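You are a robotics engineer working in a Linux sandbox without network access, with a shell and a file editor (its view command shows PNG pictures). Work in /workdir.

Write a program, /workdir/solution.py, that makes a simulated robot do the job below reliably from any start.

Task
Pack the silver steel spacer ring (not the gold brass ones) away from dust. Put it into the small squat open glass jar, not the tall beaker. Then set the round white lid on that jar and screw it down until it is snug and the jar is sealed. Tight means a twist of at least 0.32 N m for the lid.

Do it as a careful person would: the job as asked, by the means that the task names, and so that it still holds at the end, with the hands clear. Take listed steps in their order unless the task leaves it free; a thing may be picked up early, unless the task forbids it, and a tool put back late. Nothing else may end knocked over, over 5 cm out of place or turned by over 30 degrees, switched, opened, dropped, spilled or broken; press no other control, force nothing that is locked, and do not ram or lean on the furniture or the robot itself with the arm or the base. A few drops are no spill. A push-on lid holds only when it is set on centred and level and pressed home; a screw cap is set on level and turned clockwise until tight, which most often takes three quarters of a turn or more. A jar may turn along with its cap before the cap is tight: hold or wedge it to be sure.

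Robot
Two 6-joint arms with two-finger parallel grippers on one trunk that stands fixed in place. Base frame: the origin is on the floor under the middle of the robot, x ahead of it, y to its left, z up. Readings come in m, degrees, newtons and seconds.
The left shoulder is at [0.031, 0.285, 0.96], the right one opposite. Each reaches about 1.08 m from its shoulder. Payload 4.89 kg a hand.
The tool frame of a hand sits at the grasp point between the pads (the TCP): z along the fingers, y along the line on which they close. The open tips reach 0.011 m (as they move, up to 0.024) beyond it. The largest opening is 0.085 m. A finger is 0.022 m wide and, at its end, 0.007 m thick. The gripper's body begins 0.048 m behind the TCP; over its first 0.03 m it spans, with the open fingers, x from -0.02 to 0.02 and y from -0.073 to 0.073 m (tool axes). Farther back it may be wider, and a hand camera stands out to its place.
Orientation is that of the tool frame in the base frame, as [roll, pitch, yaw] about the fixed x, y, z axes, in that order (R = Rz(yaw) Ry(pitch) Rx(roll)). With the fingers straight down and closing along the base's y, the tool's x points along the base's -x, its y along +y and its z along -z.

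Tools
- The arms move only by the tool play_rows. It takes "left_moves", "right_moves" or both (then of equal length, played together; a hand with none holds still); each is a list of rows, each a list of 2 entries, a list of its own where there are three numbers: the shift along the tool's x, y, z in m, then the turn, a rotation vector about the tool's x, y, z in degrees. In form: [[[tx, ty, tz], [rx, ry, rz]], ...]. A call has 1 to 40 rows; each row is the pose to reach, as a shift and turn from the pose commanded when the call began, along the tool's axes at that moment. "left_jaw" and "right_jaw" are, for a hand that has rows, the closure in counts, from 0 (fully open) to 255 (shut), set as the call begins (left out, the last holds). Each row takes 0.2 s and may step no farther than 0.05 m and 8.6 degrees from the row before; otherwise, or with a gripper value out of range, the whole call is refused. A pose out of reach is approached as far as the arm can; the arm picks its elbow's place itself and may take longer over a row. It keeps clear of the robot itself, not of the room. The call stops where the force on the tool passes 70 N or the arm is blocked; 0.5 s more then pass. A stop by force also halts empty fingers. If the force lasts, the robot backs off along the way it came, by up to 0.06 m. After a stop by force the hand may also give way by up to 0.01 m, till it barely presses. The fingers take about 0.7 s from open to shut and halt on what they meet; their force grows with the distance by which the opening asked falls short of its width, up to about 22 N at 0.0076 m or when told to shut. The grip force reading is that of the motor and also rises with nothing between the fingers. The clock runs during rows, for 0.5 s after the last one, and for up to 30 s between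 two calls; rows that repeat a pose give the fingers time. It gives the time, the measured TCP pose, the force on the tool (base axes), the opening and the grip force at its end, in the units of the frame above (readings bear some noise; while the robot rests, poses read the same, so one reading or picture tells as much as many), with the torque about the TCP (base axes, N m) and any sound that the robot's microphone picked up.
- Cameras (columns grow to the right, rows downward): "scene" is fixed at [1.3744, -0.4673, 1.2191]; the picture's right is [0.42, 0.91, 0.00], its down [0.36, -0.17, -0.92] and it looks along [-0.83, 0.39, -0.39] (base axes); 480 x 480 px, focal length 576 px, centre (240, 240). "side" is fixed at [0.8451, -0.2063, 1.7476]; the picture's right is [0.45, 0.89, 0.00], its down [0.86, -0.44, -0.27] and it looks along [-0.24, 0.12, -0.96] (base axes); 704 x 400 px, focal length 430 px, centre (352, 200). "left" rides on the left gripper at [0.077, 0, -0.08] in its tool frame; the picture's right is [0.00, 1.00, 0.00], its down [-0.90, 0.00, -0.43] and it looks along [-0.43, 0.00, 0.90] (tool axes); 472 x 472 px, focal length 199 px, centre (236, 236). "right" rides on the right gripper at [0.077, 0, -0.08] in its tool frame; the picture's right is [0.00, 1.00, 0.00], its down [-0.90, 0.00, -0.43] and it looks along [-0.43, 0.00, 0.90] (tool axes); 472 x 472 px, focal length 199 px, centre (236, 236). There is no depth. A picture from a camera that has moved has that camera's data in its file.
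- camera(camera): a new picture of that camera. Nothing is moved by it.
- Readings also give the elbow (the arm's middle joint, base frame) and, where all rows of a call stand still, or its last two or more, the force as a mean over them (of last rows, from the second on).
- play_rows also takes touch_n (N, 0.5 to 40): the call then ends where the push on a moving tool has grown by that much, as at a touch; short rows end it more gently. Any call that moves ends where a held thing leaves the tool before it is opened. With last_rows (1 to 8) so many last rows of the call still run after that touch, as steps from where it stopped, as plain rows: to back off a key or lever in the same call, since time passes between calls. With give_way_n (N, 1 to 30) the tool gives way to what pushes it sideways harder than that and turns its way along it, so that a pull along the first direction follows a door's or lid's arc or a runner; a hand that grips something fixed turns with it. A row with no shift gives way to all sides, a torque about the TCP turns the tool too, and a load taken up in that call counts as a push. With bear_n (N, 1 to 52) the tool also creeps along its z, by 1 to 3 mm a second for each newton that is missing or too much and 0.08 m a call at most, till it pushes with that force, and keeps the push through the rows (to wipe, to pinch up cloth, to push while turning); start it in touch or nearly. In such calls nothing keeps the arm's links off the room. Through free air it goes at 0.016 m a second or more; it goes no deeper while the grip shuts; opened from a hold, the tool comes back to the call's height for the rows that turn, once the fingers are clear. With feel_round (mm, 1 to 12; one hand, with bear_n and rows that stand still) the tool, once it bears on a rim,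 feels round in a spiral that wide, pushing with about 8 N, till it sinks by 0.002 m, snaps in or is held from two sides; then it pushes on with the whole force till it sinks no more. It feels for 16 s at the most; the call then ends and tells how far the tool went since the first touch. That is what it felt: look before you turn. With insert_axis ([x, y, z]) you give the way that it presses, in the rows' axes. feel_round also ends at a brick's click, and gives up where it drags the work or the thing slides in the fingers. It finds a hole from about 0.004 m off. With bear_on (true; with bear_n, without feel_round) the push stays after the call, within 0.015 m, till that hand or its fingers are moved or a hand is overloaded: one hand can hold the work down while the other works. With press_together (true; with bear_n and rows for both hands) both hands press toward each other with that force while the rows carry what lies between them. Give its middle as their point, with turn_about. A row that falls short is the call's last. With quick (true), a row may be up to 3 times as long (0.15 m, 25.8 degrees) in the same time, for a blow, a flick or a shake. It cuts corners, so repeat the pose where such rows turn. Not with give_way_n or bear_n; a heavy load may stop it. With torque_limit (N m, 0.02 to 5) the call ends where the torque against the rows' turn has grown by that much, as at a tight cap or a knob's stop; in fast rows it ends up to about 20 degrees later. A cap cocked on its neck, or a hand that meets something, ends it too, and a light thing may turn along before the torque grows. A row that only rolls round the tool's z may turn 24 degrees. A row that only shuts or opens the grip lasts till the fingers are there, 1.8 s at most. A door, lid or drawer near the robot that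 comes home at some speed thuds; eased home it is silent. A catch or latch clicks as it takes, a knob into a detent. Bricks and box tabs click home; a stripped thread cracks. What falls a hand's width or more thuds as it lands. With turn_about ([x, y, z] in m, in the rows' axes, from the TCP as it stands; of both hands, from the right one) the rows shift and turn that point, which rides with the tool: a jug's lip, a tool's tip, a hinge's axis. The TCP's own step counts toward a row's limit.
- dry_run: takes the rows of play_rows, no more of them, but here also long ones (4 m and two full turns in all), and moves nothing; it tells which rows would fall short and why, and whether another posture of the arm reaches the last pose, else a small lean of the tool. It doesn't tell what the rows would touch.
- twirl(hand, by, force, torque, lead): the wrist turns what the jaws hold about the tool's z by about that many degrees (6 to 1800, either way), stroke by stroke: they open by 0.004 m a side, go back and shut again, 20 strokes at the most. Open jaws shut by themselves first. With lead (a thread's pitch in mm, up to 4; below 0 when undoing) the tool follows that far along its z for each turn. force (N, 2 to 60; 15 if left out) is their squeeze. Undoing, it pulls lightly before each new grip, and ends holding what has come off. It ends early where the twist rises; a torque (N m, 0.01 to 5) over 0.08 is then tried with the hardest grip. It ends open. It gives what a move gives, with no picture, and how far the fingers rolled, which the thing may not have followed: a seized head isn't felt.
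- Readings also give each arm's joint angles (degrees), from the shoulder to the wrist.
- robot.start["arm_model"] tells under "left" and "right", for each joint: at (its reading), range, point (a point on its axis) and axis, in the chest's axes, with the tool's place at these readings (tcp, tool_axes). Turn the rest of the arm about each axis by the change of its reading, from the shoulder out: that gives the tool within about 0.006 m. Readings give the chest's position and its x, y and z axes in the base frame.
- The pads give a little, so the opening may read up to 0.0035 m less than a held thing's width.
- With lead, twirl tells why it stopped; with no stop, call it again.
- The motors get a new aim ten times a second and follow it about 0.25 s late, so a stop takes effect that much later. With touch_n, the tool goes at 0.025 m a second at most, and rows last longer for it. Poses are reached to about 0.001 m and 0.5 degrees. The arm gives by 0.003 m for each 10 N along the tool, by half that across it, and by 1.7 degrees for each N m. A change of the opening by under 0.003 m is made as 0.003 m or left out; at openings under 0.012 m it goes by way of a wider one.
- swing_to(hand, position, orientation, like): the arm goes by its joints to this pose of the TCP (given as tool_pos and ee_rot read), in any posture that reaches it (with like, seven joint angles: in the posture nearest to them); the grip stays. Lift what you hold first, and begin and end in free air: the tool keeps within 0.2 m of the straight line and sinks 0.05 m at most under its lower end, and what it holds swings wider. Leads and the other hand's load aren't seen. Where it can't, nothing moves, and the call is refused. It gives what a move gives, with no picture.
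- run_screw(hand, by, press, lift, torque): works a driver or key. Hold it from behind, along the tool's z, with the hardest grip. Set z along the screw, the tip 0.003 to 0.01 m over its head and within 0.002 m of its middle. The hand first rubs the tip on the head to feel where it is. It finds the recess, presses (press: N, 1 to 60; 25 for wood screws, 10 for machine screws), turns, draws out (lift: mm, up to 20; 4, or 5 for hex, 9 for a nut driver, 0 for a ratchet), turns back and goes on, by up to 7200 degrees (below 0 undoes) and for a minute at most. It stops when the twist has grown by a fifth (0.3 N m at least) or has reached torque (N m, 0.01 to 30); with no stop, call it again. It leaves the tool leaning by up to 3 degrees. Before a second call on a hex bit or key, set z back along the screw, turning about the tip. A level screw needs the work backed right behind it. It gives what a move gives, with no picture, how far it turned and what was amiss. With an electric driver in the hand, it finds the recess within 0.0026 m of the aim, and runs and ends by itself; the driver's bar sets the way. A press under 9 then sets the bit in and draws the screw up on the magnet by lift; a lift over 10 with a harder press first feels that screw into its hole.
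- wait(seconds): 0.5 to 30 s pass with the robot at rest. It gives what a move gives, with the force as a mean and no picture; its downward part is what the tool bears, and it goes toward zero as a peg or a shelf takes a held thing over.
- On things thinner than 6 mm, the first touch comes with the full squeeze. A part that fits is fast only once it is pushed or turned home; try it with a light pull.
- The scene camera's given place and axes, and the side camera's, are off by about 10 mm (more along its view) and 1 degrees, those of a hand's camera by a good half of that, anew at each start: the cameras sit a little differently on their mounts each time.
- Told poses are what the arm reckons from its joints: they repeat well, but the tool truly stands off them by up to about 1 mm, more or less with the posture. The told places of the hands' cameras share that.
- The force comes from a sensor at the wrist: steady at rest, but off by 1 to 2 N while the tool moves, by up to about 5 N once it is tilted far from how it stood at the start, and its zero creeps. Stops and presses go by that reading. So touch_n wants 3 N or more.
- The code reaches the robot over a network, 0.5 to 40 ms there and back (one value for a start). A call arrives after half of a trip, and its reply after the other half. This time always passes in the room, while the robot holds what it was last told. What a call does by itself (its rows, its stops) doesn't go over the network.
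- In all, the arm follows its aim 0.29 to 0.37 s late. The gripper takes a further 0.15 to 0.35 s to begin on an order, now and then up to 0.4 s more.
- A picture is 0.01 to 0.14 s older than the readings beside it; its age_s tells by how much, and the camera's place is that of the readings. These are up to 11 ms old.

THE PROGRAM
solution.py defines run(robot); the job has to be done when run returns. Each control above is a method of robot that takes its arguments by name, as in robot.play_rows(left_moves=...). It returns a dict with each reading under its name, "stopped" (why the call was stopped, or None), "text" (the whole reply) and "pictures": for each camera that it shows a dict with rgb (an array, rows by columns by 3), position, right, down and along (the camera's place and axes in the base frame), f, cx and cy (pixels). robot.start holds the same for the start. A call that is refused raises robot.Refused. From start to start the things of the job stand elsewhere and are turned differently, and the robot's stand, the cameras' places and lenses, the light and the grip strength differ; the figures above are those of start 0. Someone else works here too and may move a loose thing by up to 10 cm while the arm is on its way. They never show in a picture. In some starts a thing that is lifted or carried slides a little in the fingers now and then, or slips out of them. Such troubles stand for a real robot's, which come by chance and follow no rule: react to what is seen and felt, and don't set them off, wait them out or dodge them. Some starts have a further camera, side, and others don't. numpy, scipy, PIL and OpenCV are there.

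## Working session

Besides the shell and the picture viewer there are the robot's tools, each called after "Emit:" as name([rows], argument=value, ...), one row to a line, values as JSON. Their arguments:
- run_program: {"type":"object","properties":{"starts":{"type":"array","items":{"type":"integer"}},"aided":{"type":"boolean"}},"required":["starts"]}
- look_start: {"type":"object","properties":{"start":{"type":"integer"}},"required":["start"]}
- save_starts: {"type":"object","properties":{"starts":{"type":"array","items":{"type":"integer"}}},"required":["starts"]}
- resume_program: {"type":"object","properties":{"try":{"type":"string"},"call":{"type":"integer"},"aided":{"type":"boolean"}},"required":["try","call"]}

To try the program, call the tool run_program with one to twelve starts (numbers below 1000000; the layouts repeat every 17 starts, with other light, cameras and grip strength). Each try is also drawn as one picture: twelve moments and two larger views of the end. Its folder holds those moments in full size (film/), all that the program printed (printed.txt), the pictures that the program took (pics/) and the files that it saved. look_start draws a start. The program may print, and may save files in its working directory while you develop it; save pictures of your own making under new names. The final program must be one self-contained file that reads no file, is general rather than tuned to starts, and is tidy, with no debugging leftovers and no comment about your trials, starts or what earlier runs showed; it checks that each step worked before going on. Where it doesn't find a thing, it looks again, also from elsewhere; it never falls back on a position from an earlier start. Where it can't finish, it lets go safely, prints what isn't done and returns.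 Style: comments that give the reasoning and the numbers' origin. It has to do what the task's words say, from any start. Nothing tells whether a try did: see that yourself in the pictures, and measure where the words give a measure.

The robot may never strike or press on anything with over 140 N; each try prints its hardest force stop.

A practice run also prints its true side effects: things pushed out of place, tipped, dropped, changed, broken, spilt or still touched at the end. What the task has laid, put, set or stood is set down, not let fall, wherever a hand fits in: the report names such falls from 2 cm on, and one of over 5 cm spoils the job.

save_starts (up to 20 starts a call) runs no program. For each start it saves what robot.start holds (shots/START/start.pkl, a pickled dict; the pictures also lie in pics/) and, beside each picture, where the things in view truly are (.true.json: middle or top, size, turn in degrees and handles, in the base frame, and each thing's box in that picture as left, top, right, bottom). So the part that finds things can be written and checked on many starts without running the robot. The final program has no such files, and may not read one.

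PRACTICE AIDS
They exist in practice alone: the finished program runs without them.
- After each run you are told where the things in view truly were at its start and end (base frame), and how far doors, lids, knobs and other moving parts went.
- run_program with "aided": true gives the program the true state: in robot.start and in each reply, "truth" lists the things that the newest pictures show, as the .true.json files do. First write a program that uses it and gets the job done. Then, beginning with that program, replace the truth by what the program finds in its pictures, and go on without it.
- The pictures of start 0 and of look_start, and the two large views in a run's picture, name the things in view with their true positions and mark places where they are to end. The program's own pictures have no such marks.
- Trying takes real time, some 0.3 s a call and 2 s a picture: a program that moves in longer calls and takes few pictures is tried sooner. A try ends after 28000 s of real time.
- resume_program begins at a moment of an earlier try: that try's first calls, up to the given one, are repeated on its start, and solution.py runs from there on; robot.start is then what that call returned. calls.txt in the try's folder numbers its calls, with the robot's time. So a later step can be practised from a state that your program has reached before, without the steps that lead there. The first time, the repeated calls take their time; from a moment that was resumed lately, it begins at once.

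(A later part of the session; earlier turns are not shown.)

View /tmp/end043.png

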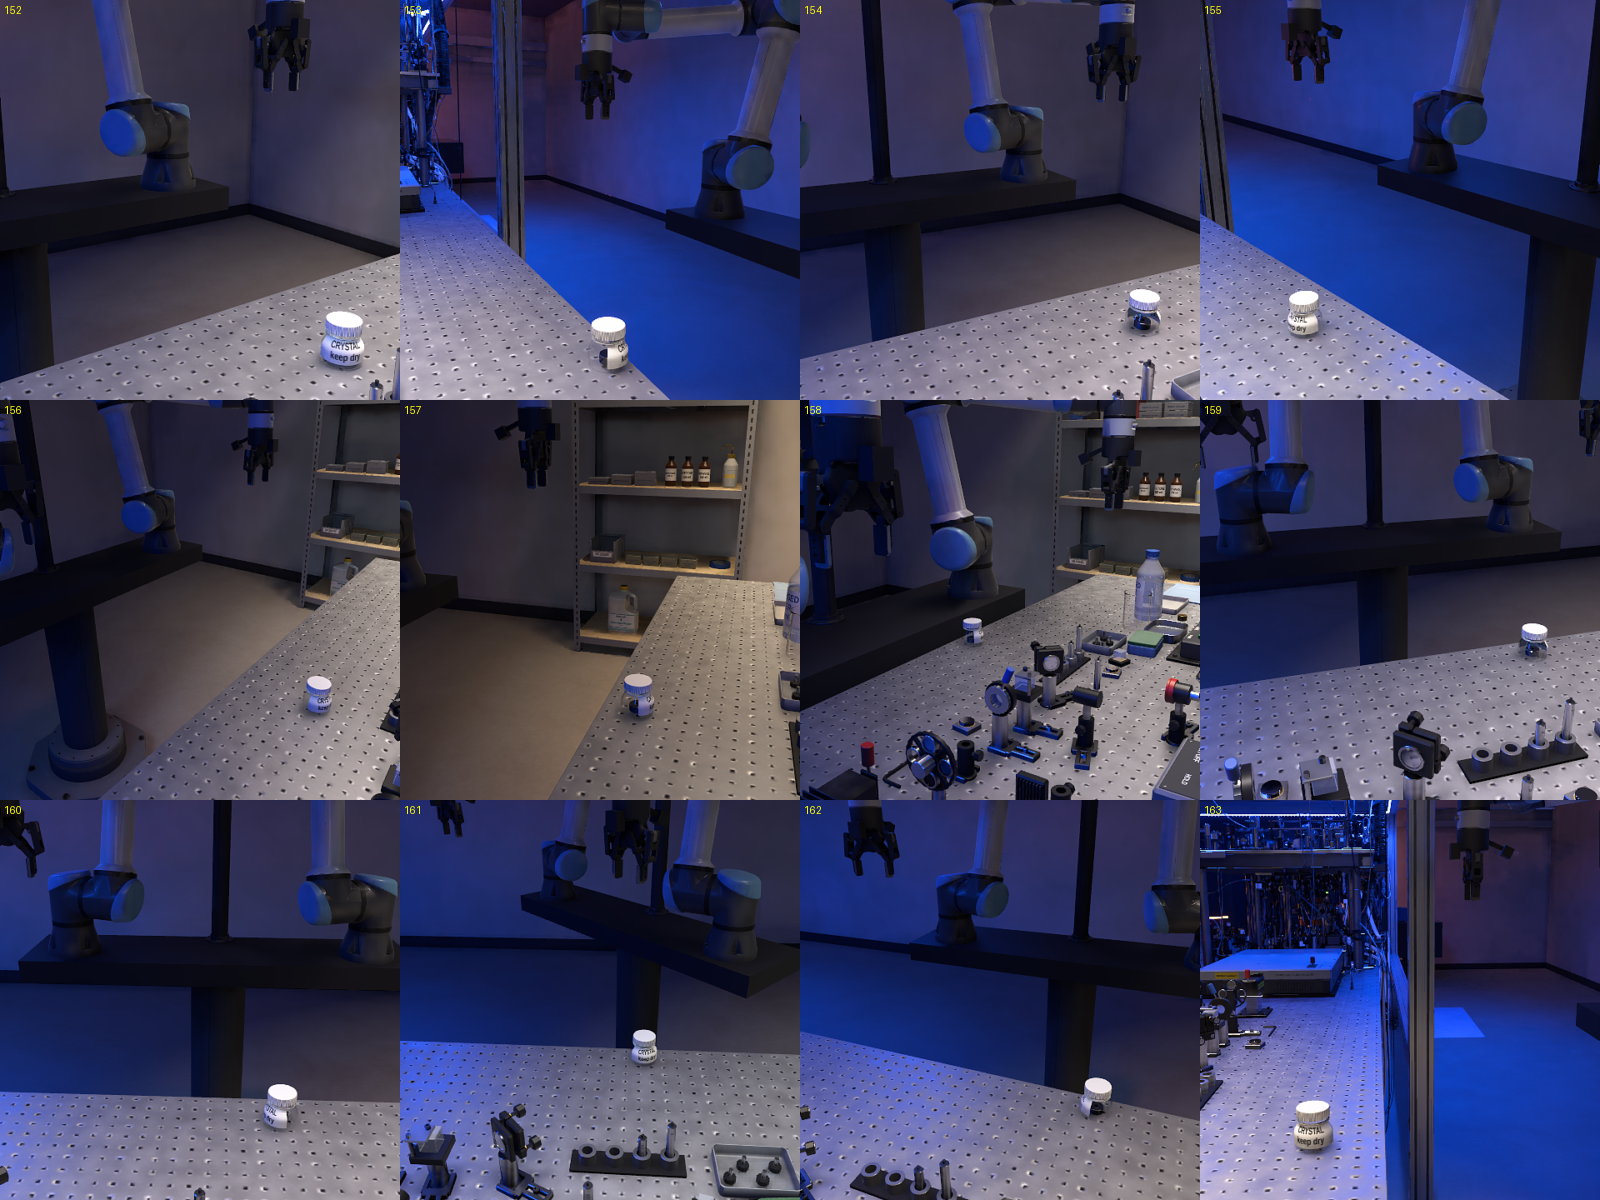

